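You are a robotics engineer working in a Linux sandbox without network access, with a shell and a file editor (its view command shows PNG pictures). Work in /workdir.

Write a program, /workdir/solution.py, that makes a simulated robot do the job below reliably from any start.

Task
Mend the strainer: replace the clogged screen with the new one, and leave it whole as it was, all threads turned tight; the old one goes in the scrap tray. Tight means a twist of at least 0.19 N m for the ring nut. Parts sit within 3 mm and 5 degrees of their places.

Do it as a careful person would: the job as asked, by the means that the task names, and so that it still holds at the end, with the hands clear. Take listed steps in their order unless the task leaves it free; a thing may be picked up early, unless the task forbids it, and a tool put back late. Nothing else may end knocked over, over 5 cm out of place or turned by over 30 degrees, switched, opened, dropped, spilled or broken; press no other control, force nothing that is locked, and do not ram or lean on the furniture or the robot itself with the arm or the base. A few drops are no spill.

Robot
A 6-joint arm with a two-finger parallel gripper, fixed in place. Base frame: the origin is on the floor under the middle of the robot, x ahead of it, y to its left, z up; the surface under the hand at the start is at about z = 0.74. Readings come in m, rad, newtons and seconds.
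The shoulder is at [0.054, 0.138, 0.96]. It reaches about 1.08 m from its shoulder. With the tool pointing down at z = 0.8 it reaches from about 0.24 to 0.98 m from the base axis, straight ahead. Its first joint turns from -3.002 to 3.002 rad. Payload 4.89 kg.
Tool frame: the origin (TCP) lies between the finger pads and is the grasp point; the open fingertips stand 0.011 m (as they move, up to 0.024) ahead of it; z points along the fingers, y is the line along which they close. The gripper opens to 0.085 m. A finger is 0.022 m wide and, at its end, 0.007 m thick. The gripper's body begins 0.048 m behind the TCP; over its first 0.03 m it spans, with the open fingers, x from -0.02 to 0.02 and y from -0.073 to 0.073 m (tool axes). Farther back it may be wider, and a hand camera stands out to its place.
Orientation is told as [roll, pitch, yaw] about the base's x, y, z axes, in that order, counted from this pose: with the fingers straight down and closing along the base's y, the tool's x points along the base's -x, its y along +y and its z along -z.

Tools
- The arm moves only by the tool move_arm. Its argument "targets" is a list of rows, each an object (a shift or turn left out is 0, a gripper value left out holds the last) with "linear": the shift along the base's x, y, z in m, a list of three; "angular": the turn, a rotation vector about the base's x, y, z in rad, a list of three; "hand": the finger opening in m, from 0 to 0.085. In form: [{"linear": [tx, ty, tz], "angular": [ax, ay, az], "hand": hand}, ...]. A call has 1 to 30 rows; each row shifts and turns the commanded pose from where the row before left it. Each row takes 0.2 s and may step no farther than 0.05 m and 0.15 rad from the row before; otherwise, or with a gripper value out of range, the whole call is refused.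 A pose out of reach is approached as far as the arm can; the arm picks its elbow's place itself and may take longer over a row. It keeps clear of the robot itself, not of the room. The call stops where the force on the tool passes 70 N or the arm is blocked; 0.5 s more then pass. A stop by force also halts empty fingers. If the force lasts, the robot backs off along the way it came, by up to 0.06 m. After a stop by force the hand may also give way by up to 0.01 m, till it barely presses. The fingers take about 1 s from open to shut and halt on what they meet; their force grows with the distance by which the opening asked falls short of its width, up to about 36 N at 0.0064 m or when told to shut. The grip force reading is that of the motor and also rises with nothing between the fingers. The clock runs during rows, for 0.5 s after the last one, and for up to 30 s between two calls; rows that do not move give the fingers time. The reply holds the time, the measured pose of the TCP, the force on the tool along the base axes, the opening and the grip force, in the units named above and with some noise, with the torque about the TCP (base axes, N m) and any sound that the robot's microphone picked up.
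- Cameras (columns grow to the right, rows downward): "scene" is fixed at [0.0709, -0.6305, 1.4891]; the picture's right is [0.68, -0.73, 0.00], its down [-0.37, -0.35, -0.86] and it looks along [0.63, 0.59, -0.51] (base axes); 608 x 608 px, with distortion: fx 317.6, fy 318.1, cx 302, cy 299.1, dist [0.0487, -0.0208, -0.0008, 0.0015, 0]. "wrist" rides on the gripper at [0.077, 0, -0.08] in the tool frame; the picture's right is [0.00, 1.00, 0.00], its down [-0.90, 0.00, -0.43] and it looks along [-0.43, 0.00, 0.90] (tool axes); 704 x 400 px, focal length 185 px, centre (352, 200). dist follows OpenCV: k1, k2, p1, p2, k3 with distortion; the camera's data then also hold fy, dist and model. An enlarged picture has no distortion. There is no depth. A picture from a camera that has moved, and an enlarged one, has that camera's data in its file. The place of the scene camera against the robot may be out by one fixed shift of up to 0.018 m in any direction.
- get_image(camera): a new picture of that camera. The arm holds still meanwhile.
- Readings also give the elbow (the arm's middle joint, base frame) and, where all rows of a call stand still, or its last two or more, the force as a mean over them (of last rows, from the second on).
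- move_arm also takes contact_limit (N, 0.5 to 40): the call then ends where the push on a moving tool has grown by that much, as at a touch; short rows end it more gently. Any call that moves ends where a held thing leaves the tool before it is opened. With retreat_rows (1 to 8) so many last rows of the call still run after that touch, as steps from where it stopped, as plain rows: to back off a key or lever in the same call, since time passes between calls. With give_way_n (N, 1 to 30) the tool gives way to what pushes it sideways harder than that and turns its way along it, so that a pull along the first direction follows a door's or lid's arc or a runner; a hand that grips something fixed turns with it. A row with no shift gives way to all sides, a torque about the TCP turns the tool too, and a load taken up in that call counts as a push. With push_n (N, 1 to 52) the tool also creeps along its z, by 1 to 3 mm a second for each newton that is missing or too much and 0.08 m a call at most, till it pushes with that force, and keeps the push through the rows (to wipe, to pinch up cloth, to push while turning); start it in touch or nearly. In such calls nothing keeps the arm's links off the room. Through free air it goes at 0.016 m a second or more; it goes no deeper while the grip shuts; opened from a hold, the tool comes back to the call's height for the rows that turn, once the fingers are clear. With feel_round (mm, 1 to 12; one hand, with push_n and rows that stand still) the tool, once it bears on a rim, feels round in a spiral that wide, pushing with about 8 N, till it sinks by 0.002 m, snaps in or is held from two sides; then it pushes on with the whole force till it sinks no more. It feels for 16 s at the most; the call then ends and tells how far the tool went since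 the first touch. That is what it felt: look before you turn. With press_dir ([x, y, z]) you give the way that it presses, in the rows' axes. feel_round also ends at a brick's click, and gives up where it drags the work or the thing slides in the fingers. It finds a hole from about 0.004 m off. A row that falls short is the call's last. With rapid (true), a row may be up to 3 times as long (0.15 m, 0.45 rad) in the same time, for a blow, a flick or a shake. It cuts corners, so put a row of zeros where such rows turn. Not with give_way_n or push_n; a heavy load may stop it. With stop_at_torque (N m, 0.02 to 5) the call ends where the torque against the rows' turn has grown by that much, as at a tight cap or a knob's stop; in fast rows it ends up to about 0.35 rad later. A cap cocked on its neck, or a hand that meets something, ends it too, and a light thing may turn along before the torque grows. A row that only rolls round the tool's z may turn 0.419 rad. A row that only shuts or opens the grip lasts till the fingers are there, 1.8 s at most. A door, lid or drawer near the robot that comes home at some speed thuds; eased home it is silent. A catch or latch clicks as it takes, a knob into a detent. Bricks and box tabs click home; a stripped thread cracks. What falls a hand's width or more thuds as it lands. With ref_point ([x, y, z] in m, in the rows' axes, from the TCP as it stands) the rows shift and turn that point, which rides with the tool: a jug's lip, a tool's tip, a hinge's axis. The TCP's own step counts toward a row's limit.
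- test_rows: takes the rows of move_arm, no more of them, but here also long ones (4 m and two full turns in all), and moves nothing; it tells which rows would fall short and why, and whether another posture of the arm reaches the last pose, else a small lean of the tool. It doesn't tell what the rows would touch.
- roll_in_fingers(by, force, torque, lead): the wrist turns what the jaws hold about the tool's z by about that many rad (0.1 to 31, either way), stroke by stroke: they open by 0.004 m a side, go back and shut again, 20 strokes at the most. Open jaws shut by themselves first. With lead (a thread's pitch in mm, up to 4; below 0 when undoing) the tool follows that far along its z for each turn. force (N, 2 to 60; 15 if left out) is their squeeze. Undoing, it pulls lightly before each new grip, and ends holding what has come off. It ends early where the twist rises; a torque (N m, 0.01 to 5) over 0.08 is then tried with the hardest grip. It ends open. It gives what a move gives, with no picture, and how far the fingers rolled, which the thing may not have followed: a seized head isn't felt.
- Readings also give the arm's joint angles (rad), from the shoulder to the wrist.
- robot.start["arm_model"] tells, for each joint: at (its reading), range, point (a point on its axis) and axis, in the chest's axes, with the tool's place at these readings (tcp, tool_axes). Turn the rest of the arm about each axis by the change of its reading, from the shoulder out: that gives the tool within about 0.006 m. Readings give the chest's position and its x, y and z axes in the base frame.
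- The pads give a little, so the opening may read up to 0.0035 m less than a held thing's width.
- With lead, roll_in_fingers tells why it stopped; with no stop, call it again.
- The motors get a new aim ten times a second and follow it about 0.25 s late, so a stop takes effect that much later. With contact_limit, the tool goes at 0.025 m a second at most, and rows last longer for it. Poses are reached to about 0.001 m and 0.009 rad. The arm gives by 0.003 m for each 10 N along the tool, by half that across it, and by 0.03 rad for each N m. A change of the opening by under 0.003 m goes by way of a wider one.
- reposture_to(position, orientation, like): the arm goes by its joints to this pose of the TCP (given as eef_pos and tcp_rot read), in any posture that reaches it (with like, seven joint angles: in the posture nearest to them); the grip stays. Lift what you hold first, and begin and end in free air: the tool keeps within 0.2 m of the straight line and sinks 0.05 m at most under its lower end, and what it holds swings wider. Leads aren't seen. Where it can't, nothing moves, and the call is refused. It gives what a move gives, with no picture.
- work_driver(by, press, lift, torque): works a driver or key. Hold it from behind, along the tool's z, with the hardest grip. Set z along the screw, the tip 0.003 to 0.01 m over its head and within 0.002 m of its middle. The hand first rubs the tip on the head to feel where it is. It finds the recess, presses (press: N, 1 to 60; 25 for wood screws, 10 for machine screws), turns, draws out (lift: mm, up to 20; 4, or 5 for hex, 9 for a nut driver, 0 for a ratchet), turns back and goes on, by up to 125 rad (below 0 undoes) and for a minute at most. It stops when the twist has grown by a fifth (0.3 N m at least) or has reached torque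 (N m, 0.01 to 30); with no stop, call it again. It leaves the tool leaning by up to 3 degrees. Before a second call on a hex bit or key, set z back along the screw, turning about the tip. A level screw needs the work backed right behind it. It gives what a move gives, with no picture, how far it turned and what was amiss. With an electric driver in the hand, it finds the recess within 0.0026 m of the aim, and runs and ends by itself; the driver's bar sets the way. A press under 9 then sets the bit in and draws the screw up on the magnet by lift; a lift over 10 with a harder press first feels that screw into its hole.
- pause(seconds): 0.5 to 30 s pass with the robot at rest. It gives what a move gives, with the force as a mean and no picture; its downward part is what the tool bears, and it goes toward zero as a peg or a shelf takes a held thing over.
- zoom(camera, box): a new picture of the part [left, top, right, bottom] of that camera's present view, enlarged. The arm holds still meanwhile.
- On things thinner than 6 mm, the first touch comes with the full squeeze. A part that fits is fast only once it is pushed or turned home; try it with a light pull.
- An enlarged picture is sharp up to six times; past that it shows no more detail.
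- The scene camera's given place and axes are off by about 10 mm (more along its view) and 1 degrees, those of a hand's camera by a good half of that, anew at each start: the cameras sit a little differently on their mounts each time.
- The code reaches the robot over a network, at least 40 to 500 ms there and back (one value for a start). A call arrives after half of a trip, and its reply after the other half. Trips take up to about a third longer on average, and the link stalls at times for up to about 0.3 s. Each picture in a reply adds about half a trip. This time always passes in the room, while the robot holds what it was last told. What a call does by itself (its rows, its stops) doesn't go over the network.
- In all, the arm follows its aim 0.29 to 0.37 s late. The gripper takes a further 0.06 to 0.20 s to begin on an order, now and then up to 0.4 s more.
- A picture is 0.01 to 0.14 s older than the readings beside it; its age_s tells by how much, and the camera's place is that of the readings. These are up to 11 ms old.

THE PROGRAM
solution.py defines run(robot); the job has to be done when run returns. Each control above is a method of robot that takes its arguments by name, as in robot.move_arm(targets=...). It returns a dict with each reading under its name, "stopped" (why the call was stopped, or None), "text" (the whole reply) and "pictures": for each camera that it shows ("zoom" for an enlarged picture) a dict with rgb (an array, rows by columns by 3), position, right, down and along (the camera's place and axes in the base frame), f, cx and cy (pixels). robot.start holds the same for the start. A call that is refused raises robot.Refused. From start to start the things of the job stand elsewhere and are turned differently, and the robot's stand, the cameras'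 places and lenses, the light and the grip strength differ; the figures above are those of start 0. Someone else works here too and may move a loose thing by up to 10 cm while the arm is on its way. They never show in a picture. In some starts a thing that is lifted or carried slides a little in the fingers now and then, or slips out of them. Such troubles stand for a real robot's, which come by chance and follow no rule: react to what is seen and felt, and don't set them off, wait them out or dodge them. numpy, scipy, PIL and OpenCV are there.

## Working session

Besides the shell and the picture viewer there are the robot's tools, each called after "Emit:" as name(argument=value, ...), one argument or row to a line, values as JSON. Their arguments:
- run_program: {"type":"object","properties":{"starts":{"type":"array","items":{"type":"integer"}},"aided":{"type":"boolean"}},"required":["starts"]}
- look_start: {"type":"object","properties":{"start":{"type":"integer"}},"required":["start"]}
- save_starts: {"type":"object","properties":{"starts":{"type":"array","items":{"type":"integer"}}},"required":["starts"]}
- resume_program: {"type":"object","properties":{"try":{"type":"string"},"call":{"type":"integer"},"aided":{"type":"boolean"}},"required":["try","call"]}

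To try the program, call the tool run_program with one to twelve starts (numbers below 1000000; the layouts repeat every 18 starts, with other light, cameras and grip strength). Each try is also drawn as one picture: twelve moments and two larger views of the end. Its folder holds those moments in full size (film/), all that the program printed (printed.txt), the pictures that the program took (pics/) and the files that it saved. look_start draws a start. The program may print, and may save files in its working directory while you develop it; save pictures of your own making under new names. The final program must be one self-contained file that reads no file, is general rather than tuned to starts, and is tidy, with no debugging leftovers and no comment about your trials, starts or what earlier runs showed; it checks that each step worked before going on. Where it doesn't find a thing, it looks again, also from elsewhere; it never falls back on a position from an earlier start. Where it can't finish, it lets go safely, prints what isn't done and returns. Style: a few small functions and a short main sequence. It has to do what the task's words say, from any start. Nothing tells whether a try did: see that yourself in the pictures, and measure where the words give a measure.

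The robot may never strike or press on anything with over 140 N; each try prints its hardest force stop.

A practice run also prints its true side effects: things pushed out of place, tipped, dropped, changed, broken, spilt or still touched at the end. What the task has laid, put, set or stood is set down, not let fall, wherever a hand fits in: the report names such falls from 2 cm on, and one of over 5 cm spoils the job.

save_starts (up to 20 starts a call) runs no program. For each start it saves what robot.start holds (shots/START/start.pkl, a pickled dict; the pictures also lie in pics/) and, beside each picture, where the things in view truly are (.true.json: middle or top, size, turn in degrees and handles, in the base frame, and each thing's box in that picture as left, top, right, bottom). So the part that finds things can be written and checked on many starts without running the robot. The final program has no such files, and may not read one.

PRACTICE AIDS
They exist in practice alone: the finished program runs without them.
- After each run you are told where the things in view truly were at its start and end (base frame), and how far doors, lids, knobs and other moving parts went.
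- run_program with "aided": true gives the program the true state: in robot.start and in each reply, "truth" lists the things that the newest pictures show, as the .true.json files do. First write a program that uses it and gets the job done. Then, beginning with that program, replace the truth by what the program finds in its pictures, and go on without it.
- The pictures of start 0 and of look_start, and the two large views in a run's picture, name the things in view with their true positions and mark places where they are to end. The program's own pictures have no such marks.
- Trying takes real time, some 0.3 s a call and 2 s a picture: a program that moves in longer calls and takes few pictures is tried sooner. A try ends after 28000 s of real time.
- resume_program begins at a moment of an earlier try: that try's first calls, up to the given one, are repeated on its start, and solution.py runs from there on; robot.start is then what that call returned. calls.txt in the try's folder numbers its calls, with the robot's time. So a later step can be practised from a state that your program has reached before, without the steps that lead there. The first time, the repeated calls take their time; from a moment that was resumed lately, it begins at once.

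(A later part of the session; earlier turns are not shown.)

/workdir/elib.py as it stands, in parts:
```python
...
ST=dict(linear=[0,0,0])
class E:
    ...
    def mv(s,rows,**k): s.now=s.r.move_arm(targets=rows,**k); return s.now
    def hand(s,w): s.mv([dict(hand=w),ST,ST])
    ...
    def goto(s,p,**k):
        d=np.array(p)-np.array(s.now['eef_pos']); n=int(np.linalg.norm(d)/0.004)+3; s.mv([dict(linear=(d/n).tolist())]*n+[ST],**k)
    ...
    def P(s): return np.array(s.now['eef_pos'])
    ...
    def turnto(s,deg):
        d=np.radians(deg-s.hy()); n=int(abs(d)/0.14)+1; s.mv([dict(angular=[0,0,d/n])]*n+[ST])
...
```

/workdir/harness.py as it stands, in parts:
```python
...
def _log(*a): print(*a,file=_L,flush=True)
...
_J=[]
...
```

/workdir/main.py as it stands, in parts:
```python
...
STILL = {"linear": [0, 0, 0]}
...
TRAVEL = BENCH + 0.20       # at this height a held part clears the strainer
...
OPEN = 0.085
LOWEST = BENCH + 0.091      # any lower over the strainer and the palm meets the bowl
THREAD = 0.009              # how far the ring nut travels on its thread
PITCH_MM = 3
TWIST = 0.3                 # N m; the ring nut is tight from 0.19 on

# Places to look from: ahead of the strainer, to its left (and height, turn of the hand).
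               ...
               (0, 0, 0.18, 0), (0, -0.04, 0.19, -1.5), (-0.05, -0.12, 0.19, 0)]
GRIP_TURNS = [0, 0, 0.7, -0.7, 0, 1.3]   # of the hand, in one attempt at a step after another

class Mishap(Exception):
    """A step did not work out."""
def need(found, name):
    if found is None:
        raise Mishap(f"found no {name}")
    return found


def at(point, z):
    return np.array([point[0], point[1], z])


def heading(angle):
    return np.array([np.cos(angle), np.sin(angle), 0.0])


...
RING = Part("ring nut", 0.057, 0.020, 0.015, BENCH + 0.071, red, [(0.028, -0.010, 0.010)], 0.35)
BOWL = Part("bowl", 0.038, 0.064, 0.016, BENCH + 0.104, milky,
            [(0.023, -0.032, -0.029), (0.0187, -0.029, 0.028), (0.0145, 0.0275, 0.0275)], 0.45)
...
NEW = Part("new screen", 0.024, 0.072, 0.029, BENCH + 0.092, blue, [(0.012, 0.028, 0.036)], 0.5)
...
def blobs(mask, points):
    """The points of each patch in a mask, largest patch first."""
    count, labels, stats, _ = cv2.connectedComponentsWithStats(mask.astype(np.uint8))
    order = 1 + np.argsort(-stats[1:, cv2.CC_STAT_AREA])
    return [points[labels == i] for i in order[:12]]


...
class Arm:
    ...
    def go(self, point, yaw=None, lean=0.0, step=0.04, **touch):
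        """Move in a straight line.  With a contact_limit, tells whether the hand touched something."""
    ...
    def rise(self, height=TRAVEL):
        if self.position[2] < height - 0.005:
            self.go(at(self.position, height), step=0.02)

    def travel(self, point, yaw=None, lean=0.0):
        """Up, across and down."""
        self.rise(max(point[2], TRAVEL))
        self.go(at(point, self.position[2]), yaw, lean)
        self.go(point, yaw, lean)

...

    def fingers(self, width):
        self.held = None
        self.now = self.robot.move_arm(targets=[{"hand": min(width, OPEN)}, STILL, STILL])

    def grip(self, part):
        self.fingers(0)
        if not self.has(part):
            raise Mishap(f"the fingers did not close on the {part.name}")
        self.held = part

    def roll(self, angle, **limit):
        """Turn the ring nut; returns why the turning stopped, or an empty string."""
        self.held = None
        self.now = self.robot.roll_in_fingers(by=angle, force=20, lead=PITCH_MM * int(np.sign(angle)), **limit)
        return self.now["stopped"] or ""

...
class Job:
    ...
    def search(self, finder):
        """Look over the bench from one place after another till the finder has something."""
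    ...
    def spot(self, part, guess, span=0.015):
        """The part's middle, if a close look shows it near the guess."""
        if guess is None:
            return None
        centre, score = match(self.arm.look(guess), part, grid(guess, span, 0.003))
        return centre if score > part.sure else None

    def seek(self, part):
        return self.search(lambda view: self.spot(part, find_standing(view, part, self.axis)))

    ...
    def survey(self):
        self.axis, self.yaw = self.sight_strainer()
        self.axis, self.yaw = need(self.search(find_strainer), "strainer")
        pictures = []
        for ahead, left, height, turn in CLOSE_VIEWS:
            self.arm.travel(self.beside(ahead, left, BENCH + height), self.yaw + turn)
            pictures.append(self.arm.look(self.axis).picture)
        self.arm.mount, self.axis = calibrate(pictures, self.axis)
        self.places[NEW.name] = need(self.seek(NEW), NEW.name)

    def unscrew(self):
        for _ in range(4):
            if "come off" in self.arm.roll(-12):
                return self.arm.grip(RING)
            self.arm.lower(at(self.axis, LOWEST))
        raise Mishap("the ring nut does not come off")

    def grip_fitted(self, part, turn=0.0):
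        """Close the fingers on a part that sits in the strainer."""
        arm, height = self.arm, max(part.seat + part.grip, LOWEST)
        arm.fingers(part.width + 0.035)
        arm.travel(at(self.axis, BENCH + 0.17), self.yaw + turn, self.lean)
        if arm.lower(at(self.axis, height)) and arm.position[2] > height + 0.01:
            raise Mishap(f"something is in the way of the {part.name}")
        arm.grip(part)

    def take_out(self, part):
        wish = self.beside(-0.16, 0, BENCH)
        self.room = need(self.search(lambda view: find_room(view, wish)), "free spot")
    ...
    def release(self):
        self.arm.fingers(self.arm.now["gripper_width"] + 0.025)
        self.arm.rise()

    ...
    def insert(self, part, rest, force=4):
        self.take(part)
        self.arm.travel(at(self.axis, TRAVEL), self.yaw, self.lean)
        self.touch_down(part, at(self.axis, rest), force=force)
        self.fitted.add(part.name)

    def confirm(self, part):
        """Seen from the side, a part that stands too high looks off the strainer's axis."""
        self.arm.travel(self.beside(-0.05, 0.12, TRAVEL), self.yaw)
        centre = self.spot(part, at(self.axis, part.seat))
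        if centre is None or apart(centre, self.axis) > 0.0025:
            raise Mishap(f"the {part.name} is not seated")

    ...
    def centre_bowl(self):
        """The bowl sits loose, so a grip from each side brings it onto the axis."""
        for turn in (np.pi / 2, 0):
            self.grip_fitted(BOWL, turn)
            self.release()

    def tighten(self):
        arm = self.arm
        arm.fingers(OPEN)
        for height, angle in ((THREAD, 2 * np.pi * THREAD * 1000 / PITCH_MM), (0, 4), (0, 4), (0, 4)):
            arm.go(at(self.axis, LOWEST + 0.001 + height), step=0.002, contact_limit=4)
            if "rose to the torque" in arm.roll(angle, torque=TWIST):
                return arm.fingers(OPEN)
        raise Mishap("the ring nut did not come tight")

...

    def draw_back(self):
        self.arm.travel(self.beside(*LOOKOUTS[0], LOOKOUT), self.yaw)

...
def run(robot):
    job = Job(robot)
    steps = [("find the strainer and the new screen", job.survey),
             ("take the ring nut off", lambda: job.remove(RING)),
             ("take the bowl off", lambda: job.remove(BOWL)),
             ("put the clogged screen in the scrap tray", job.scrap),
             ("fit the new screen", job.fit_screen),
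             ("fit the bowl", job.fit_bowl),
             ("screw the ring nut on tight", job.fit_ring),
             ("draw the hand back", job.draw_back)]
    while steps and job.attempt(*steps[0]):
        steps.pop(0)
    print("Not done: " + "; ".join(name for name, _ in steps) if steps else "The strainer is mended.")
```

```bash
cd /workdir; cp main.py main_v1.py; python3 - <<'EOF'
s=open('main.py').read()
def rep(a,b):
    global s
    assert s.count(a)==1,(a,s.count(a))
    s=s.replace(a,b)
rep('''TWIST = 0.3                 # N m; the ring nut is tight from 0.19 on
''','''TWIST = 0.45                # N m; the ring nut is tight from 0.19 on
FLATS = np.pi / 12          # turned this far from across the pipe, the pads lie flat on nut and bowl
''')
rep('''GRIP_TURNS = [0, 0, 0.7, -0.7, 0, 1.3]   # of the hand, in one attempt at a step after another''',
'''GRIP_TURNS = np.radians([0, 0, 30, -30, 0, 60])     # in one attempt at a step after another''')
rep("    count, labels, stats, _ = cv2","    _, labels, stats, _ = cv2")
rep('''    def fingers(self, width):''','''    def line_up(self, point):
        """Creep sideways till the plane midway between the pads passes through the point."""
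        for _ in range(12):
            across = Rotation.from_euler("xyz", self.attitude).apply([0, 1, 0])
            miss = (point - self.position) @ across
            if abs(miss) < 0.00015:
                return
            self.go(self.position + 0.5 * miss * across)

    def fingers(self, width):''')
rep('''        self.axis, self.yaw = need(self.search(find_strainer), "strainer")
''','''        self.axis, across = need(self.search(find_strainer), "strainer")
        self.yaw = across + FLATS
''')
rep('''        self.places[NEW.name] = need(self.seek(NEW), NEW.name)
''','''        self.places[NEW.name] = need(self.seek(NEW), NEW.name)

    def feel_axis(self):
        """Closing on the fixed ring nut draws the hand onto its axis, one direction at a time."""
        for turn in (-np.pi / 2, 0):
            self.grip_fitted(RING, turn)
            across = heading(self.yaw + turn + np.pi / 2)
            self.axis = self.axis + (self.arm.position - self.axis) @ across * across
            self.release()
''')
rep('''            raise Mishap(f"something is in the way of the {part.name}")
        arm.grip(part)

    def take_out''','''            raise Mishap(f"something is in the way of the {part.name}")
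        arm.line_up(at(self.axis, part.seat - part.height / 2))
        arm.grip(part)

    def take_out''')
rep("        for turn in (np.pi / 2, 0):\n            self.grip_fitted(BOWL","        for turn in (-np.pi / 2, 0):\n            self.grip_fitted(BOWL")
rep('''             ("take the ring nut off"''','''             ("feel for the strainer's axis", job.feel_axis),
             ("take the ring nut off"''')
open('main.py','w').write(s)
EOF
cat > inj3.py <<'EOF'

# ===== bowl offset and twist against angle =====
_run2=run; _ref=[]
def _tru(name): return [t for t in _P.get_image(camera='wrist')['truth'] if t['name']==name][0]
def _meas(job,tag):
    job.arm.travel(at(job.axis,TRAVEL),job.yaw); b=job.spot(BOWL,at(_ref[1] if _ref else job.axis,BOWL.seat))
    if not _ref: _ref.extend([b,job.axis])
    _log('!! bowl',tag,((b-_ref[0])[:2]*1000).round(2).tolist(),_tru('strainer bowl')['yaw'],'ring',_tru('ring nut')['yaw'] if tag in('ref','end') else '')
def _after(name,tag):
    f=getattr(Job,name)
    def g(self,*a):
        a0=self.axis; r=f(self,*a); _meas(self,tag)
        if tag=='ref': _log('!! axis',self.axis.round(4).tolist(),((self.axis-a0)*1000).round(2).tolist())
        return r
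    setattr(Job,name,g)
_after('feel_axis','ref'); _after('fit_bowl','placed'); _after('centre_bowl','centred')
_lu=Arm.line_up
def _lu2(self,p):
    n=_P.n; _lu(self,p); _log('   lineup',_P.n-n,'%.2f'%((p-self.position)@Rotation.from_euler("xyz", self.attitude).apply([0, 1, 0])*1000))
Arm.line_up=_lu2
def run(robot):
    _run2(robot)
    job=_J[0]; arm=job.arm; job.lean=0
    _meas(job,'end'); y=_tru('ring nut')['yaw']
    job.grip_fitted(RING,np.radians((y+15-np.degrees(job.yaw)+15)%30-15)); o=[]
    for i in range(10):
        r=robot.move_arm(targets=[dict(angular=[0,0,0.03]),STILL,STILL]); o.append('%.2f(%.1f)'%(-r['moment'][2],np.hypot(*r['moment'][:2])))
    _log('!! undo',*o)
    arm.now=r; arm.fingers(OPEN); arm.rise()
EOF
cat main.py harness.py inj3.py > solution.py; python3 -c "import ast;ast.parse(open('solution.py').read())"
```

```text
(no output)
```

Emit:
run_program(
  starts=[55,51,56,58,42,38,50,34],
  aided=true,
)

```text
start 55: the program ran to its end; ended at 879 s after 446 calls; force stops 0; side effects: none; picture: runs/037_start55/film.png
truly, at the start (base frame, m): new screen middle [0.523, 0.464, 0.776], turned -163.0 degrees; strainer bowl middle [0.663, 0.522, 0.844], turned -45.0 degrees; ring nut middle [0.663, 0.522, 0.811], turned -45.0 degrees; clogged screen middle [0.663, 0.522, 0.832], turned -45.0 degrees; scrap tray top [0.868, 0.246, 0.744], turned -45.0 degrees
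truly, at the end (base frame, m): new screen middle [0.664, 0.522, 0.832], turned -163.0 degrees; strainer bowl middle [0.664, 0.521, 0.844], turned -45.0 degrees; ring nut middle [0.663, 0.522, 0.811], turned -29.0 degrees; clogged screen middle [0.867, 0.243, 0.78], turned -44.0 degrees; leaflet middle [0.906, 0.663, 0.873], turned -52.0 degrees; scrap tray middle [0.868, 0.246, 0.755], turned -45.0 degrees
The strainer is mended.

start 51: the program ran to its end; ended at 936 s after 452 calls; force stops 0; side effects: none; picture: runs/037_start51/film.png
truly, at the start (base frame, m): new screen middle [0.587, 0.41, 0.776], turned -18.0 degrees; strainer bowl middle [0.699, 0.557, 0.844], turned -45.0 degrees; ring nut middle [0.699, 0.557, 0.811], turned -45.0 degrees; clogged screen middle [0.699, 0.557, 0.832], turned -45.0 degrees; scrap tray top [0.904, 0.281, 0.744], turned -45.0 degrees
truly, at the end (base frame, m): new screen middle [0.698, 0.557, 0.832], turned -19.0 degrees; strainer bowl middle [0.699, 0.558, 0.844], turned -45.0 degrees; ring nut middle [0.699, 0.557, 0.811], turned -30.0 degrees; clogged screen middle [0.902, 0.277, 0.78], turned -45.0 degrees; scrap tray top [0.904, 0.281, 0.744], turned -45.0 degrees; leaflet middle [0.786, 0.786, 0.873], turned -38.0 degrees; scrap tray middle [0.904, 0.281, 0.755], turned -45.0 degrees
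The strainer is mended.

start 56: the program ran to its end; ended at 958 s after 440 calls; force stops 0; side effects: none; picture: runs/037_start56/film.png
truly, at the start (base frame, m): new screen middle [0.306, 0.692, 0.776], turned 136.0 degrees; strainer bowl middle [0.628, 0.628, 0.844], turned -45.0 degrees; ring nut middle [0.628, 0.628, 0.811], turned -45.0 degrees; clogged screen middle [0.628, 0.628, 0.832], turned -45.0 degrees; scrap tray top [0.833, 0.352, 0.744], turned -45.0 degrees
truly, at the end (base frame, m): new screen middle [0.628, 0.629, 0.832], turned 136.0 degrees; strainer bowl middle [0.628, 0.628, 0.844], turned -44.0 degrees; ring nut middle [0.628, 0.628, 0.811], turned -28.0 degrees; clogged screen middle [0.832, 0.348, 0.78], turned -42.0 degrees; scrap tray top [0.833, 0.352, 0.744], turned -45.0 degrees; leaflet middle [0.823, 0.766, 0.873], turned -55.0 degrees; scrap tray middle [0.833, 0.352, 0.755], turned -45.0 degrees
The strainer is mended.

start 58: the program ran to its end; ended at 904 s after 464 calls; force stops 0; side effects: none; picture: runs/037_start58/film.png
truly, at the start (base frame, m): new screen middle [0.399, 0.459, 0.776], turned -89.0 degrees; strainer bowl middle [0.451, 0.593, 0.844], turned -45.0 degrees; ring nut middle [0.451, 0.593, 0.811], turned -45.0 degrees; clogged screen middle [0.451, 0.593, 0.832], turned -45.0 degrees; scrap tray top [0.656, 0.317, 0.744], turned -45.0 degrees; scrap tray middle [0.656, 0.317, 0.755], turned -45.0 degrees
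truly, at the end (base frame, m): new screen middle [0.452, 0.593, 0.832], turned -86.0 degrees; strainer bowl middle [0.451, 0.593, 0.844], turned -44.0 degrees; ring nut middle [0.451, 0.593, 0.811], turned -80.0 degrees; clogged screen middle [0.655, 0.314, 0.78], turned -45.0 degrees; scrap tray top [0.656, 0.317, 0.744], turned -45.0 degrees; leaflet middle [0.519, 0.818, 0.873], turned -31.0 degrees; scrap tray middle [0.656, 0.317, 0.755], turned -45.0 degrees
The strainer is mended.

start 42: the program ran to its end; ended at 974 s after 470 calls; force stops 0; side effects: none; picture: runs/037_start42/film.png
truly, at the start (base frame, m): new screen middle [0.555, 0.683, 0.776], turned 163.0 degrees; strainer bowl middle [0.522, 0.593, 0.844], turned -45.0 degrees; ring nut middle [0.522, 0.593, 0.811], turned -45.0 degrees; clogged screen middle [0.522, 0.593, 0.832], turned -45.0 degrees; scrap tray top [0.727, 0.317, 0.744], turned -45.0 degrees
truly, at the end (base frame, m): new screen middle [0.522, 0.593, 0.832], turned 163.0 degrees; strainer bowl middle [0.522, 0.592, 0.844], turned -45.0 degrees; ring nut middle [0.522, 0.593, 0.811], turned -29.0 degrees; clogged screen middle [0.726, 0.312, 0.78], turned -45.0 degrees; scrap tray top [0.727, 0.317, 0.744], turned -45.0 degrees; leaflet middle [0.782, 0.704, 0.873], turned -55.0 degrees; scrap tray middle [0.727, 0.317, 0.755], turned -45.0 degrees
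The strainer is mended.

start 38: the program ran to its end; ended at 908 s after 455 calls; force stops 0; side effects: none; picture: runs/037_start38/film.png
truly, at the start (base frame, m): new screen middle [0.306, 0.692, 0.776], turned 136.0 degrees; strainer bowl middle [0.628, 0.628, 0.844], turned -45.0 degrees; ring nut middle [0.628, 0.628, 0.811], turned -45.0 degrees; clogged screen middle [0.628, 0.628, 0.832], turned -45.0 degrees; scrap tray top [0.833, 0.352, 0.744], turned -45.0 degrees
truly, at the end (base frame, m): new screen middle [0.628, 0.629, 0.832], turned 138.0 degrees; strainer bowl middle [0.628, 0.628, 0.844], turned -45.0 degrees; ring nut middle [0.628, 0.628, 0.811], turned -28.0 degrees; clogged screen middle [0.832, 0.349, 0.78], turned -41.0 degrees; scrap tray top [0.833, 0.352, 0.744], turned -45.0 degrees; leaflet middle [0.823, 0.766, 0.873], turned -56.0 degrees; scrap tray middle [0.833, 0.352, 0.755], turned -45.0 degrees
The strainer is mended.

start 50: the program ran to its end; ended at 1102 s after 467 calls; force stops 0; side effects: none; picture: runs/037_start50/film.png
truly, at the start (base frame, m): new screen middle [0.368, 0.447, 0.776], turned 2.0 degrees; strainer bowl middle [0.557, 0.487, 0.844], turned -45.0 degrees; ring nut middle [0.557, 0.487, 0.811], turned -45.0 degrees; clogged screen middle [0.557, 0.487, 0.832], turned -45.0 degrees; scrap tray top [0.762, 0.211, 0.744], turned -45.0 degrees; leaflet middle [0.775, 0.602, 0.873], turned -43.0 degrees
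truly, at the end (base frame, m): new screen middle [0.558, 0.487, 0.832], turned 2.0 degrees; strainer bowl middle [0.558, 0.487, 0.844], turned -43.0 degrees; ring nut middle [0.557, 0.487, 0.811], turned -80.0 degrees; clogged screen middle [0.761, 0.207, 0.78], turned -45.0 degrees; scrap tray top [0.762, 0.211, 0.744], turned -45.0 degrees; leaflet middle [0.775, 0.602, 0.873], turned -43.0 degrees; scrap tray middle [0.762, 0.211, 0.755], turned -45.0 degrees
The strainer is mended.

start 34: the program ran to its end; ended at 996 s after 458 calls; force stops 0; side effects: none; picture: runs/037_start34/film.png
truly, at the start (base frame, m): new screen middle [0.323, 0.683, 0.776], turned -85.0 degrees; strainer bowl middle [0.557, 0.628, 0.844], turned -45.0 degrees; ring nut middle [0.557, 0.628, 0.811], turned -45.0 degrees; clogged screen middle [0.557, 0.628, 0.832], turned -45.0 degrees; scrap tray top [0.762, 0.352, 0.744], turned -45.0 degrees
truly, at the end (base frame, m): new screen middle [0.557, 0.629, 0.832], turned -86.0 degrees; strainer bowl middle [0.558, 0.628, 0.844], turned -46.0 degrees; ring nut middle [0.557, 0.628, 0.811], turned -29.0 degrees; clogged screen middle [0.761, 0.349, 0.78], turned -45.0 degrees; scrap tray top [0.762, 0.352, 0.744], turned -45.0 degrees; leaflet middle [0.698, 0.824, 0.873], turned -25.0 degrees; scrap tray middle [0.762, 0.352, 0.755], turned -45.0 degrees
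The strainer is mended.
```

```bash
cd /workdir; for d in runs/037_*; do echo $d; grep '!!' $d/log.txt | cut -c4- | tr '\n' ';' ; echo; grep lineup $d/log.txt | cut -c10- | tr '\n' ';'; grep -o "fingers rolled: [-0-9.]*" $d/log.txt | cut -c16- | tr '\n' ' '; echo; done
```

```text
runs/037_start34
bowl ref [0.0, 0.0] -45.0 ring -45.0;axis [0.5571, 0.6279, 0.811] [0.82, 0.08, 0.0];bowl placed [0.28, -0.08] -46.0 ring ;bowl centred [0.44, 0.16] -46.0 ring ;bowl end [0.89, 0.91] -46.0 ring -46.0;undo 0.30(0.0) 0.37(0.0) 0.39(0.1) 0.33(0.0) 0.32(0.0) -0.00(0.0) 0.02(0.0) -0.02(0.1) -0.06(0.3) 0.04(0.4);
 0 0.00; 12 0.45; 12 -0.60; 12 -0.28; 0 -0.13; 0 -0.11; 12 0.43; 0 -0.06; -12.008  -9.25  18.675  0.14 
runs/037_start38
bowl ref [0.0, 0.0] -45.0 ring -45.0;axis [0.6277, 0.6277, 0.811] [0.02, 0.3, 0.0];bowl placed [0.26, -0.12] -44.0 ring ;bowl centred [0.41, -0.87] -45.0 ring ;bowl end [0.61, 1.11] -45.0 ring -45.0;undo 0.30(0.0) 0.35(0.0) 0.35(0.0) 0.33(0.0) 0.26(0.0) 0.28(0.0) 0.27(0.1) 0.08(0.0) 0.03(0.1) 0.20(0.0);
 0 -0.14; 12 -0.83; 0 0.11; 0 0.00; 12 0.65; 12 0.78; 12 0.66; 3 -0.09; -11.711  -9.425  18.675  0.0 
runs/037_start42
bowl ref [0.0, 0.0] -45.0 ring -45.0;axis [0.5217, 0.5925, 0.811] [-0.53, 0.53, 0.0];bowl placed [0.23, -0.41] -45.0 ring ;bowl centred [0.95, -0.33] -45.0 ring ;bowl end [1.08, 0.89] -45.0 ring -46.0;undo 0.36(0.0) 0.33(0.0) 0.34(0.0) 0.37(0.0) 0.34(0.0) 0.33(0.0) 0.03(0.0) 0.03(0.1) 0.01(0.2) 0.07(0.1);
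 12 0.42; 12 0.19; 0 -0.12; 0 0.08; 12 -0.50; 5 0.09; 12 0.57; 12 0.63; -11.711  -9.425  18.675  0.122 
runs/037_start50
bowl ref [0.0, 0.0] -45.0 ring -45.0;axis [0.557, 0.4866, 0.811] [-1.03, 0.65, 0.0];bowl placed [0.08, 0.13] -44.0 ring ;bowl centred [0.07, 0.06] -44.0 ring ;bowl end [0.84, 1.66] -44.0 ring -96.0;undo 0.75(0.2) 0.58(0.8) 0.52(1.0) 0.47(0.8) 0.29(0.2) 0.26(0.2) 0.18(0.1) 0.09(0.1) 0.10(0.1) 0.02(0.1);
 5 0.10; 0 0.10; 12 1.07; 12 -0.64; 2 -0.06; 12 0.52; 12 0.05; 4 -0.02; -11.537  -9.425  18.85  0.663 
runs/037_start51
bowl ref [0.0, 0.0] -45.0 ring -45.0;axis [0.6989, 0.5574, 0.811] [-0.87, -0.46, 0.0];bowl placed [-1.37, -1.85] -46.0 ring ;bowl centred [-0.04, 0.7] -45.0 ring ;bowl end [0.38, 1.11] -45.0 ring -47.0;undo 0.33(0.0) 0.31(0.0) 0.34(0.0) 0.37(0.0) 0.30(0.1) 0.32(0.0) 0.02(0.1) 0.05(0.1) -0.02(0.5) 0.02(0.6);
 11 0.14; 0 -0.07; 12 0.80; 0 0.02; 2 -0.07; 9 -0.14; 12 -0.60; 0 0.07; -11.537  -9.425  18.85  0.0 
runs/037_start55
bowl ref [0.0, 0.0] -45.0 ring -45.0;axis [0.6632, 0.5216, 0.811] [-0.71, -0.31, 0.0];bowl placed [0.3, -0.83] -45.0 ring ;bowl centred [0.67, -0.32] -45.0 ring ;bowl end [0.38, 0.78] -45.0 ring -46.0;undo 0.38(0.0) 0.34(0.0) 0.34(0.0) 0.31(0.0) 0.04(0.1) 0.05(0.0) 0.04(0.1) -0.00(0.5) -0.05(0.5) -0.03(0.3);
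 0 0.08; 3 -0.13; 12 -0.37; 0 -0.10; 0 0.04; 0 0.07; 12 0.35; 12 0.66; -11.537  -9.425  18.85  0.0 
runs/037_start56
bowl ref [0.0, 0.0] -45.0 ring -45.0;axis [0.6279, 0.628, 0.811] [-0.38, 0.77, 0.0];bowl placed [1.03, 1.12] -44.0 ring ;bowl centred [0.35, 0.23] -44.0 ring ;bowl end [0.54, 0.9] -44.0 ring -45.0;undo 0.38(0.0) 0.32(0.0) 0.31(0.0) 0.37(0.1) 0.31(0.0) 0.29(0.0) 0.29(0.0) 0.02(0.1) 0.03(0.4) -0.00(0.1);
 2 0.06; 1 0.10; 5 -0.12; 8 0.14; 8 0.08; 0 -0.13; 12 -0.22; 0 -0.09; -11.711  -9.425  18.675  0.122 
runs/037_start58
bowl ref [0.0, 0.0] -45.0 ring -45.0;axis [0.4511, 0.5928, 0.811] [-0.14, -0.25, 0.0];bowl placed [-1.18, -0.63] -45.0 ring ;bowl centred [0.42, 0.39] -45.0 ring ;bowl end [0.07, 1.36] -45.0 ring -96.0;undo 0.73(0.6) 0.48(0.4) 0.58(0.4) 0.32(0.9) 0.13(0.4) 0.10(0.3) 0.08(0.4) 0.09(0.1) 0.03(0.0) 0.03(0.0);
 12 -0.34; 12 -0.33; 12 -0.53; 12 -0.50; 0 -0.13; 2 -0.10; 0 0.06; 10 -0.14; -12.008  -9.25  18.675  0.681 
```

```bash
cd /workdir; cat > e21.py <<'EOF'
def run(robot):
    e=E(robot); p0=np.array([0.6633,0.5218,0.86]); e.hand(0.085); e.goto(p0)
    def show(tag,n):
        o=[]
        for i in range(n):
            if i: e.now=robot.pause(seconds=0.7)
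            o.append('%.1f,%.1f(%d,%d)'%(*((e.P()-p0)[:2]*1000),*(np.array(e.now['tcp_rot'][:2])*1000)))
        print(tag,*o)
    show('rest',10)
    for d in (0.0003,0.0003,0.0003,-0.0003,-0.0003,-0.0003,0.001,-0.001):
        e.mv([dict(linear=[0,d,0]),ST]); show(d,7)
EOF
cat elib.py e21.py > solution.py
```

```text
(no output)
```

Emit:
resume_program(
  try="runs/019_start55",
  call=60,
  aided=true,
)

```text
start 55: the program ran to its end; ended at 162 s after 67 calls; force stops 0; side effects: none; picture: runs/038_start55/film.png
truly, at the start (base frame, m): new screen middle [0.523, 0.464, 0.776], turned -163.0 degrees; strainer bowl middle [0.663, 0.522, 0.844], turned -45.0 degrees; ring nut middle [0.663, 0.522, 0.811], turned -45.0 degrees; clogged screen middle [0.663, 0.522, 0.832], turned -45.0 degrees; scrap tray top [0.868, 0.246, 0.744], turned -45.0 degrees
truly, at the end (base frame, m): new screen middle [0.523, 0.464, 0.776], turned -163.0 degrees; strainer bowl middle [0.663, 0.522, 0.844], turned -45.0 degrees; ring nut middle [0.663, 0.522, 0.811], turned -45.0 degrees; clogged screen middle [0.663, 0.522, 0.832], turned -45.0 degrees; scrap tray top [0.868, 0.246, 0.744], turned -45.0 degrees; leaflet middle [0.906, 0.663, 0.873], turned -52.0 degrees; scrap tray middle [0.868, 0.246, 0.755], turned -45.0 degrees
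rest 0.2,-0.2(2,-2) 0.2,-0.3(2,-2) 0.2,-0.3(2,-2) 0.2,-0.3(2,-2) 0.2,-0.3(2,-2) 0.2,-0.3(2,-2) 0.2,-0.3(2,-2) 0.2,-0.3(2,-2) 0.2,-0.3(2,-2) 0.2,-0.3(2,-2)
0.0003 0.2,-0.3(2,-2) 0.2,-0.3(2,-2) 0.2,-0.3(2,-2) 0.2,-0.3(2,-2) 0.2,-0.3(2,-2) 0.2,-0.3(2,-2) 0.2,-0.3(2,-2)
0.0003 0.1,0.6(2,-2) 0.2,0.5(2,-2) 0.2,0.5(2,-2) 0.2,0.5(2,-2) 0.2,0.5(2,-2) 0.2,0.5(2,-2) 0.2,0.5(2,-2)
0.0003 0.2,0.5(2,-2) 0.2,0.5(2,-2) 0.2,0.5(2,-2) 0.2,0.5(2,-2) 0.2,0.5(2,-2) 0.2,0.5(2,-2) 0.2,0.5(2,-2)
-0.0003 0.2,0.5(2,-2) 0.2,0.5(2,-2) 0.2,0.5(2,-2) 0.2,0.5(2,-2) 0.2,0.5(2,-2) 0.2,0.5(2,-2) 0.2,0.5(2,-2)
-0.0003 0.2,0.5(2,-2) 0.2,0.5(2,-2) 0.2,0.5(2,-2) 0.2,0.5(2,-2) 0.2,0.5(2,-2) 0.2,0.5(2,-2) 0.2,0.5(2,-2)
-0.0003 0.1,-0.5(2,-2) 0.1,-0.5(2,-2) 0.1,-0.4(2,-2) 0.1,-0.5(2,-2) 0.1,-0.5(2,-2) 0.1,-0.4(2,-2) 0.1,-0.4(2,-2)
0.001 0.3,0.6(2,-2) 0.3,0.6(2,-2) 0.4,0.6(2,-2) 0.3,0.6(2,-2) 0.4,0.6(2,-2) 0.3,0.6(2,-2) 0.3,0.6(2,-2)
-0.001 0.1,-0.6(2,-2) 0.1,-0.5(2,-2) 0.1,-0.5(2,-2) 0.1,-0.5(2,-2) 0.1,-0.5(2,-2) 0.1,-0.5(2,-2) 0.1,-0.5(2,-2)
```

```bash
cd /workdir; cat > e21.py <<'EOF'
from scipy.spatial.transform import Rotation
def run(robot):
    e=E(robot); p0=np.array([0.6633,0.5218,0.86]); e.hand(0.085); e.goto(p0); rng=np.random.default_rng(1)
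    for gain,back in ((1,0.003),(0.6,0.003),(0.6,0.006)):
      for yaw in (60,-30,60,-30):
        e.turnto(yaw); tg=p0+np.r_[rng.normal(0,0.001,2),-0.048]; o=[]
        for i in range(8):
            c=Rotation.from_euler('xyz',e.now['tcp_rot']).apply([0,1,0]); miss=(tg-e.P())@c; o.append('%.2f'%(miss*1000))
            e.mv([dict(linear=(back*c).tolist()),ST,dict(linear=((gain*miss-back)*c).tolist()),ST])
        print(gain,back,yaw,*o)
EOF
cat elib.py e21.py > solution.py
```

```text
(no output)
```

Emit:
resume_program(
  try="runs/019_start55",
  call=60,
  aided=true,
)

```text
start 55: the program ran to its end; ended at 265 s after 110 calls; force stops 0; side effects: none; picture: runs/039_start55/film.png
truly, at the start (base frame, m): new screen middle [0.523, 0.464, 0.776], turned -163.0 degrees; strainer bowl middle [0.663, 0.522, 0.844], turned -45.0 degrees; ring nut middle [0.663, 0.522, 0.811], turned -45.0 degrees; clogged screen middle [0.663, 0.522, 0.832], turned -45.0 degrees; scrap tray top [0.868, 0.246, 0.744], turned -45.0 degrees
truly, at the end (base frame, m): new screen middle [0.523, 0.464, 0.776], turned -163.0 degrees; strainer bowl middle [0.663, 0.522, 0.844], turned -45.0 degrees; ring nut middle [0.663, 0.522, 0.811], turned -45.0 degrees; clogged screen middle [0.663, 0.522, 0.832], turned -45.0 degrees; scrap tray top [0.868, 0.246, 0.744], turned -45.0 degrees; leaflet middle [0.906, 0.663, 0.873], turned -52.0 degrees; scrap tray middle [0.868, 0.246, 0.755], turned -45.0 degrees
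1 0.003 60 0.30 0.43 -0.59 0.53 0.29 -0.88 0.48 -0.34
1 0.003 -30 -1.24 0.37 0.23 0.04 -0.32 -0.14 0.52 0.20
1 0.003 60 -0.82 0.28 0.42 -0.54 0.71 -0.10 -0.22 0.05
1 0.003 -30 0.46 0.41 -0.29 0.02 0.07 -0.22 0.36 0.46
0.6 0.003 60 0.68 0.01 0.16 0.15 0.07 0.02 0.12 0.21
0.6 0.003 -30 0.22 0.53 -0.26 -0.13 -0.04 -0.23 -0.26 -0.08
0.6 0.003 60 0.31 0.19 0.20 -0.85 0.17 0.17 -0.06 -0.01
0.6 0.003 -30 0.88 -0.14 -0.41 -0.00 -0.05 -0.05 0.00 0.27
0.6 0.006 60 -0.89 -0.17 -0.01 -0.05 0.37 -0.58 0.36 0.23
0.6 0.006 -30 -0.79 0.21 0.16 -0.21 0.10 -0.67 0.20 0.28
0.6 0.006 60 0.60 0.29 -0.08 -0.31 0.17 0.01 -0.20 -0.41
0.6 0.006 -30 1.70 1.11 -0.36 -0.14 0.07 0.28 0.18 -0.58
```

```bash
cd /workdir; python3 - <<'EOF'
s=open('main.py').read()
def rep(a,b):
    global s
    assert s.count(a)==1,(a,s.count(a))
    s=s.replace(a,b)
a=s.index('    def line_up'); b=s.index('    def fingers')
s=s[:a]+'''    def line_up(self, point):
        """Centre the pads on the point.  The joints stick in tiny moves, so each one takes a run-up."""
        for _ in range(10):
            across = Rotation.from_euler("xyz", self.attitude).apply([0, 1, 0])
            miss = (point - self.position) @ across
            if abs(miss) < 0.0002:
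                return
            out, back = ({"linear": (way * across).tolist()} for way in (0.003, 0.6 * miss - 0.003))
            self.now = self.robot.move_arm(targets=[out, STILL, back, STILL])

'''+s[b:]
a=s.index('    def tighten'); b=s.index('    def draw_back')
s=s[:a]+'''    def start_ring(self):
        """Put the ring nut over the bowl and run it down till it is nearly home."""
        self.lean = 0.0
        if RING.name not in self.fitted:
            self.centre_bowl()
        self.insert(RING, RING.seat + THREAD)
        self.arm.fingers(OPEN)
        self.arm.go(at(self.axis, LOWEST + THREAD + 0.001), step=0.002, contact_limit=4)
        self.arm.roll(2 * np.pi * THREAD * 1000 / PITCH_MM - 1, torque=TWIST)
        self.arm.fingers(OPEN)

    def tighten(self):
        """The ring nut is tight once it has stood up to the twist twice running."""
        self.centre_bowl()
        self.grip_fitted(RING)
        stops = []
        while stops[-2:] != [True, True]:
            if len(stops) == 6:
                raise Mishap("the ring nut did not come tight")
            self.arm.fingers(OPEN)
            self.arm.go(at(self.axis, LOWEST + 0.001), step=0.002, contact_limit=4)
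            stops.append("rose to the torque" in self.arm.roll(4, torque=TWIST))
        self.arm.fingers(OPEN)
        self.confirm(RING)

'''+s[b:]
rep('''             ("screw the ring nut on tight", job.fit_ring),''','''             ("screw the ring nut on", job.start_ring),
             ("tighten the ring nut", job.tighten),''')
open('main.py','w').write(s)
EOF
cat main.py harness.py inj3.py > solution.py; python3 -c "import ast;ast.parse(open('solution.py').read())"; grep -A3 "roll_in" runs/037_start50/log.txt | tail -8 | cut -c1-220
```

```text
   stages [[0.3], [-0.1]]
> 121 set_down ring nut [0.5 0.3 0.7]
--
418 roll_in_fingers 993.1 [0.5569, 0.4862, 0.8352] [0.01, -0.005, -2.063] [0.0, -0.6, -0.2] 0.0692  ['fingers rolled: 18.85', 'strokes: 7']
420 roll_in_fingers 1019.4 [0.5569, 0.4866, 0.8322] [-0.007, 0.007, 1.243] [0.3, -0.6, 0.5] 0.0693 the twist at the wrist rose to the torque asked for ['fingers rolled: 0.663', 'strokes: 2']
421 move_arm 1021.5 [0.5569, 0.4866, 0.8322] [-0.007, 0.007, 1.243] [-0.6, -0.7, 0.7] 0.0854  []
> 421 confirm ring nut
   stages [[3.1, 1.4, 0.7, 0.3, -0.1, -0.2, -0.7, 0.3, 0.3, -0.5, 1.6, 0.9, -0.8, -0.7, -0.2, -0.2], [2.4, 0.3, 1.7, 0.7, -0.2, 0.1, -0.8, -1.1, -0.0, 0.7, 0.7, 0.1, -1.3, -1.1, 1.0, -0.0]]
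```

Emit:
run_program(
  starts=[50,58,40,37,39,46,52,53],
  aided=true,
)

```text
start 50: the program ran to its end; ended at 1189 s after 495 calls; force stops 0; side effects: none; picture: runs/040_start50/film.png
truly, at the start (base frame, m): new screen middle [0.368, 0.447, 0.776], turned 2.0 degrees; strainer bowl middle [0.557, 0.487, 0.844], turned -45.0 degrees; ring nut middle [0.557, 0.487, 0.811], turned -45.0 degrees; clogged screen middle [0.557, 0.487, 0.832], turned -45.0 degrees; scrap tray top [0.762, 0.211, 0.744], turned -45.0 degrees; leaflet middle [0.775, 0.602, 0.873], turned -43.0 degrees
truly, at the end (base frame, m): new screen middle [0.557, 0.487, 0.832], turned 3.0 degrees; strainer bowl middle [0.558, 0.487, 0.844], turned -43.0 degrees; ring nut middle [0.557, 0.487, 0.811], turned -97.0 degrees; clogged screen middle [0.762, 0.207, 0.78], turned -45.0 degrees; scrap tray top [0.762, 0.211, 0.744], turned -45.0 degrees; leaflet middle [0.775, 0.602, 0.873], turned -43.0 degrees; scrap tray middle [0.762, 0.211, 0.755], turned -45.0 degrees
The strainer is mended.

start 58: the program ran to its end; ended at 1133 s after 581 calls; force stops 0; side effects: none; picture: runs/040_start58/film.png
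truly, at the start (base frame, m): new screen middle [0.399, 0.459, 0.776], turned -89.0 degrees; strainer bowl middle [0.451, 0.593, 0.844], turned -45.0 degrees; ring nut middle [0.451, 0.593, 0.811], turned -45.0 degrees; clogged screen middle [0.451, 0.593, 0.832], turned -45.0 degrees; scrap tray top [0.656, 0.317, 0.744], turned -45.0 degrees; scrap tray middle [0.656, 0.317, 0.755], turned -45.0 degrees
truly, at the end (base frame, m): new screen middle [0.451, 0.593, 0.832], turned -89.0 degrees; strainer bowl middle [0.451, 0.593, 0.844], turned -75.0 degrees; ring nut middle [0.451, 0.593, 0.811], turned -86.0 degrees; clogged screen middle [0.655, 0.314, 0.78], turned -44.0 degrees; scrap tray top [0.656, 0.317, 0.744], turned -45.0 degrees; leaflet middle [0.519, 0.818, 0.873], turned -31.0 degrees; scrap tray middle [0.656, 0.317, 0.755], turned -45.0 degrees
take the bowl off: the bowl did not come to rest where it should
While letting go: the bowl did not come to rest where it should
take the bowl off: the fingers did not close on the bowl
The strainer is mended.

start 40: the program ran to its end; ended at 1022 s after 480 calls; force stops 0; side effects: none; picture: runs/040_start40/film.png
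truly, at the start (base frame, m): new screen middle [0.399, 0.459, 0.776], turned -89.0 degrees; strainer bowl middle [0.451, 0.593, 0.844], turned -45.0 degrees; ring nut middle [0.451, 0.593, 0.811], turned -45.0 degrees; clogged screen middle [0.451, 0.593, 0.832], turned -45.0 degrees; scrap tray top [0.656, 0.317, 0.744], turned -45.0 degrees
truly, at the end (base frame, m): new screen middle [0.451, 0.592, 0.832], turned -89.0 degrees; strainer bowl middle [0.451, 0.593, 0.844], turned -44.0 degrees; ring nut middle [0.451, 0.593, 0.811], turned -28.0 degrees; clogged screen middle [0.653, 0.314, 0.78], turned -44.0 degrees; scrap tray top [0.656, 0.317, 0.744], turned -45.0 degrees; leaflet middle [0.519, 0.818, 0.873], turned -31.0 degrees; scrap tray middle [0.656, 0.317, 0.755], turned -45.0 degrees
The strainer is mended.

start 37: the program ran to its end; ended at 1031 s after 469 calls; force stops 0; side effects: none; picture: runs/040_start37/film.png
truly, at the start (base frame, m): new screen middle [0.523, 0.464, 0.776], turned -163.0 degrees; strainer bowl middle [0.663, 0.522, 0.844], turned -45.0 degrees; ring nut middle [0.663, 0.522, 0.811], turned -45.0 degrees; clogged screen middle [0.663, 0.522, 0.832], turned -45.0 degrees; scrap tray top [0.868, 0.246, 0.744], turned -45.0 degrees
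truly, at the end (base frame, m): new screen middle [0.663, 0.523, 0.832], turned -163.0 degrees; strainer bowl middle [0.663, 0.522, 0.844], turned -44.0 degrees; ring nut middle [0.663, 0.522, 0.811], turned -27.0 degrees; clogged screen middle [0.869, 0.244, 0.78], turned -45.0 degrees; scrap tray top [0.868, 0.246, 0.744], turned -45.0 degrees; leaflet middle [0.906, 0.663, 0.873], turned -52.0 degrees; scrap tray middle [0.868, 0.246, 0.755], turned -45.0 degrees
The strainer is mended.

start 39: the program ran to its end; ended at 1034 s after 498 calls; force stops 0; side effects: none; picture: runs/040_start39/film.png
truly, at the start (base frame, m): new screen middle [0.327, 0.75, 0.776], turned 33.0 degrees; strainer bowl middle [0.593, 0.663, 0.844], turned -45.0 degrees; ring nut middle [0.593, 0.663, 0.811], turned -45.0 degrees; clogged screen middle [0.593, 0.663, 0.832], turned -45.0 degrees; scrap tray top [0.798, 0.387, 0.744], turned -45.0 degrees
truly, at the end (base frame, m): new screen middle [0.592, 0.663, 0.832], turned 33.0 degrees; strainer bowl middle [0.593, 0.663, 0.844], turned -45.0 degrees; ring nut middle [0.593, 0.663, 0.811], turned -30.0 degrees; clogged screen middle [0.799, 0.384, 0.78], turned -45.0 degrees; scrap tray top [0.798, 0.387, 0.744], turned -45.0 degrees; leaflet middle [0.861, 0.747, 0.873], turned -53.0 degrees; scrap tray middle [0.798, 0.387, 0.755], turned -45.0 degrees
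The strainer is mended.

start 46: the program ran to its end; ended at 1001 s after 501 calls; force stops 0; side effects: none; picture: runs/040_start46/film.png
truly, at the start (base frame, m): new screen middle [0.396, 0.519, 0.776], turned 46.0 degrees; strainer bowl middle [0.557, 0.557, 0.844], turned -45.0 degrees; ring nut middle [0.557, 0.557, 0.811], turned -45.0 degrees; clogged screen middle [0.557, 0.557, 0.832], turned -45.0 degrees; scrap tray top [0.762, 0.281, 0.744], turned -45.0 degrees
truly, at the end (base frame, m): new screen middle [0.557, 0.558, 0.832], turned 46.0 degrees; strainer bowl middle [0.557, 0.557, 0.844], turned -44.0 degrees; ring nut middle [0.557, 0.557, 0.811], turned -28.0 degrees; clogged screen middle [0.759, 0.278, 0.78], turned -44.0 degrees; scrap tray top [0.762, 0.281, 0.744], turned -45.0 degrees; leaflet middle [0.59, 0.77, 0.873], turned -40.0 degrees; scrap tray middle [0.762, 0.281, 0.755], turned -45.0 degrees
The strainer is mended.

start 52: the program ran to its end; ended at 1059 s after 475 calls; force stops 0; side effects: none; picture: runs/040_start52/film.png
truly, at the start (base frame, m): new screen middle [0.324, 0.683, 0.776], turned -85.0 degrees; strainer bowl middle [0.557, 0.628, 0.844], turned -45.0 degrees; ring nut middle [0.557, 0.628, 0.811], turned -45.0 degrees; clogged screen middle [0.557, 0.628, 0.832], turned -45.0 degrees; scrap tray top [0.762, 0.352, 0.744], turned -45.0 degrees; scrap tray middle [0.762, 0.352, 0.755], turned -45.0 degrees
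truly, at the end (base frame, m): new screen middle [0.558, 0.628, 0.832], turned -85.0 degrees; strainer bowl middle [0.557, 0.628, 0.844], turned -45.0 degrees; ring nut middle [0.557, 0.628, 0.811], turned -24.0 degrees; clogged screen middle [0.761, 0.35, 0.78], turned -45.0 degrees; leaflet middle [0.698, 0.824, 0.873], turned -25.0 degrees; scrap tray middle [0.762, 0.352, 0.755], turned -45.0 degrees
The strainer is mended.

start 53: the program ran to its end; ended at 983 s after 478 calls; force stops 0; side effects: none; picture: runs/040_start53/film.png
truly, at the start (base frame, m): new screen middle [0.305, 0.323, 0.776], turned 69.0 degrees; strainer bowl middle [0.557, 0.487, 0.844], turned -45.0 degrees; ring nut middle [0.557, 0.487, 0.811], turned -45.0 degrees; clogged screen middle [0.557, 0.487, 0.832], turned -45.0 degrees; scrap tray top [0.762, 0.211, 0.744], turned -45.0 degrees
truly, at the end (base frame, m): new screen middle [0.557, 0.487, 0.832], turned 69.0 degrees; strainer bowl middle [0.557, 0.486, 0.844], turned -45.0 degrees; ring nut middle [0.557, 0.487, 0.811], turned 153.0 degrees; clogged screen middle [0.762, 0.207, 0.78], turned -45.0 degrees; scrap tray top [0.762, 0.211, 0.744], turned -45.0 degrees; leaflet middle [0.721, 0.668, 0.873], turned -34.0 degrees; scrap tray middle [0.762, 0.211, 0.755], turned -45.0 degrees
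The strainer is mended.
```

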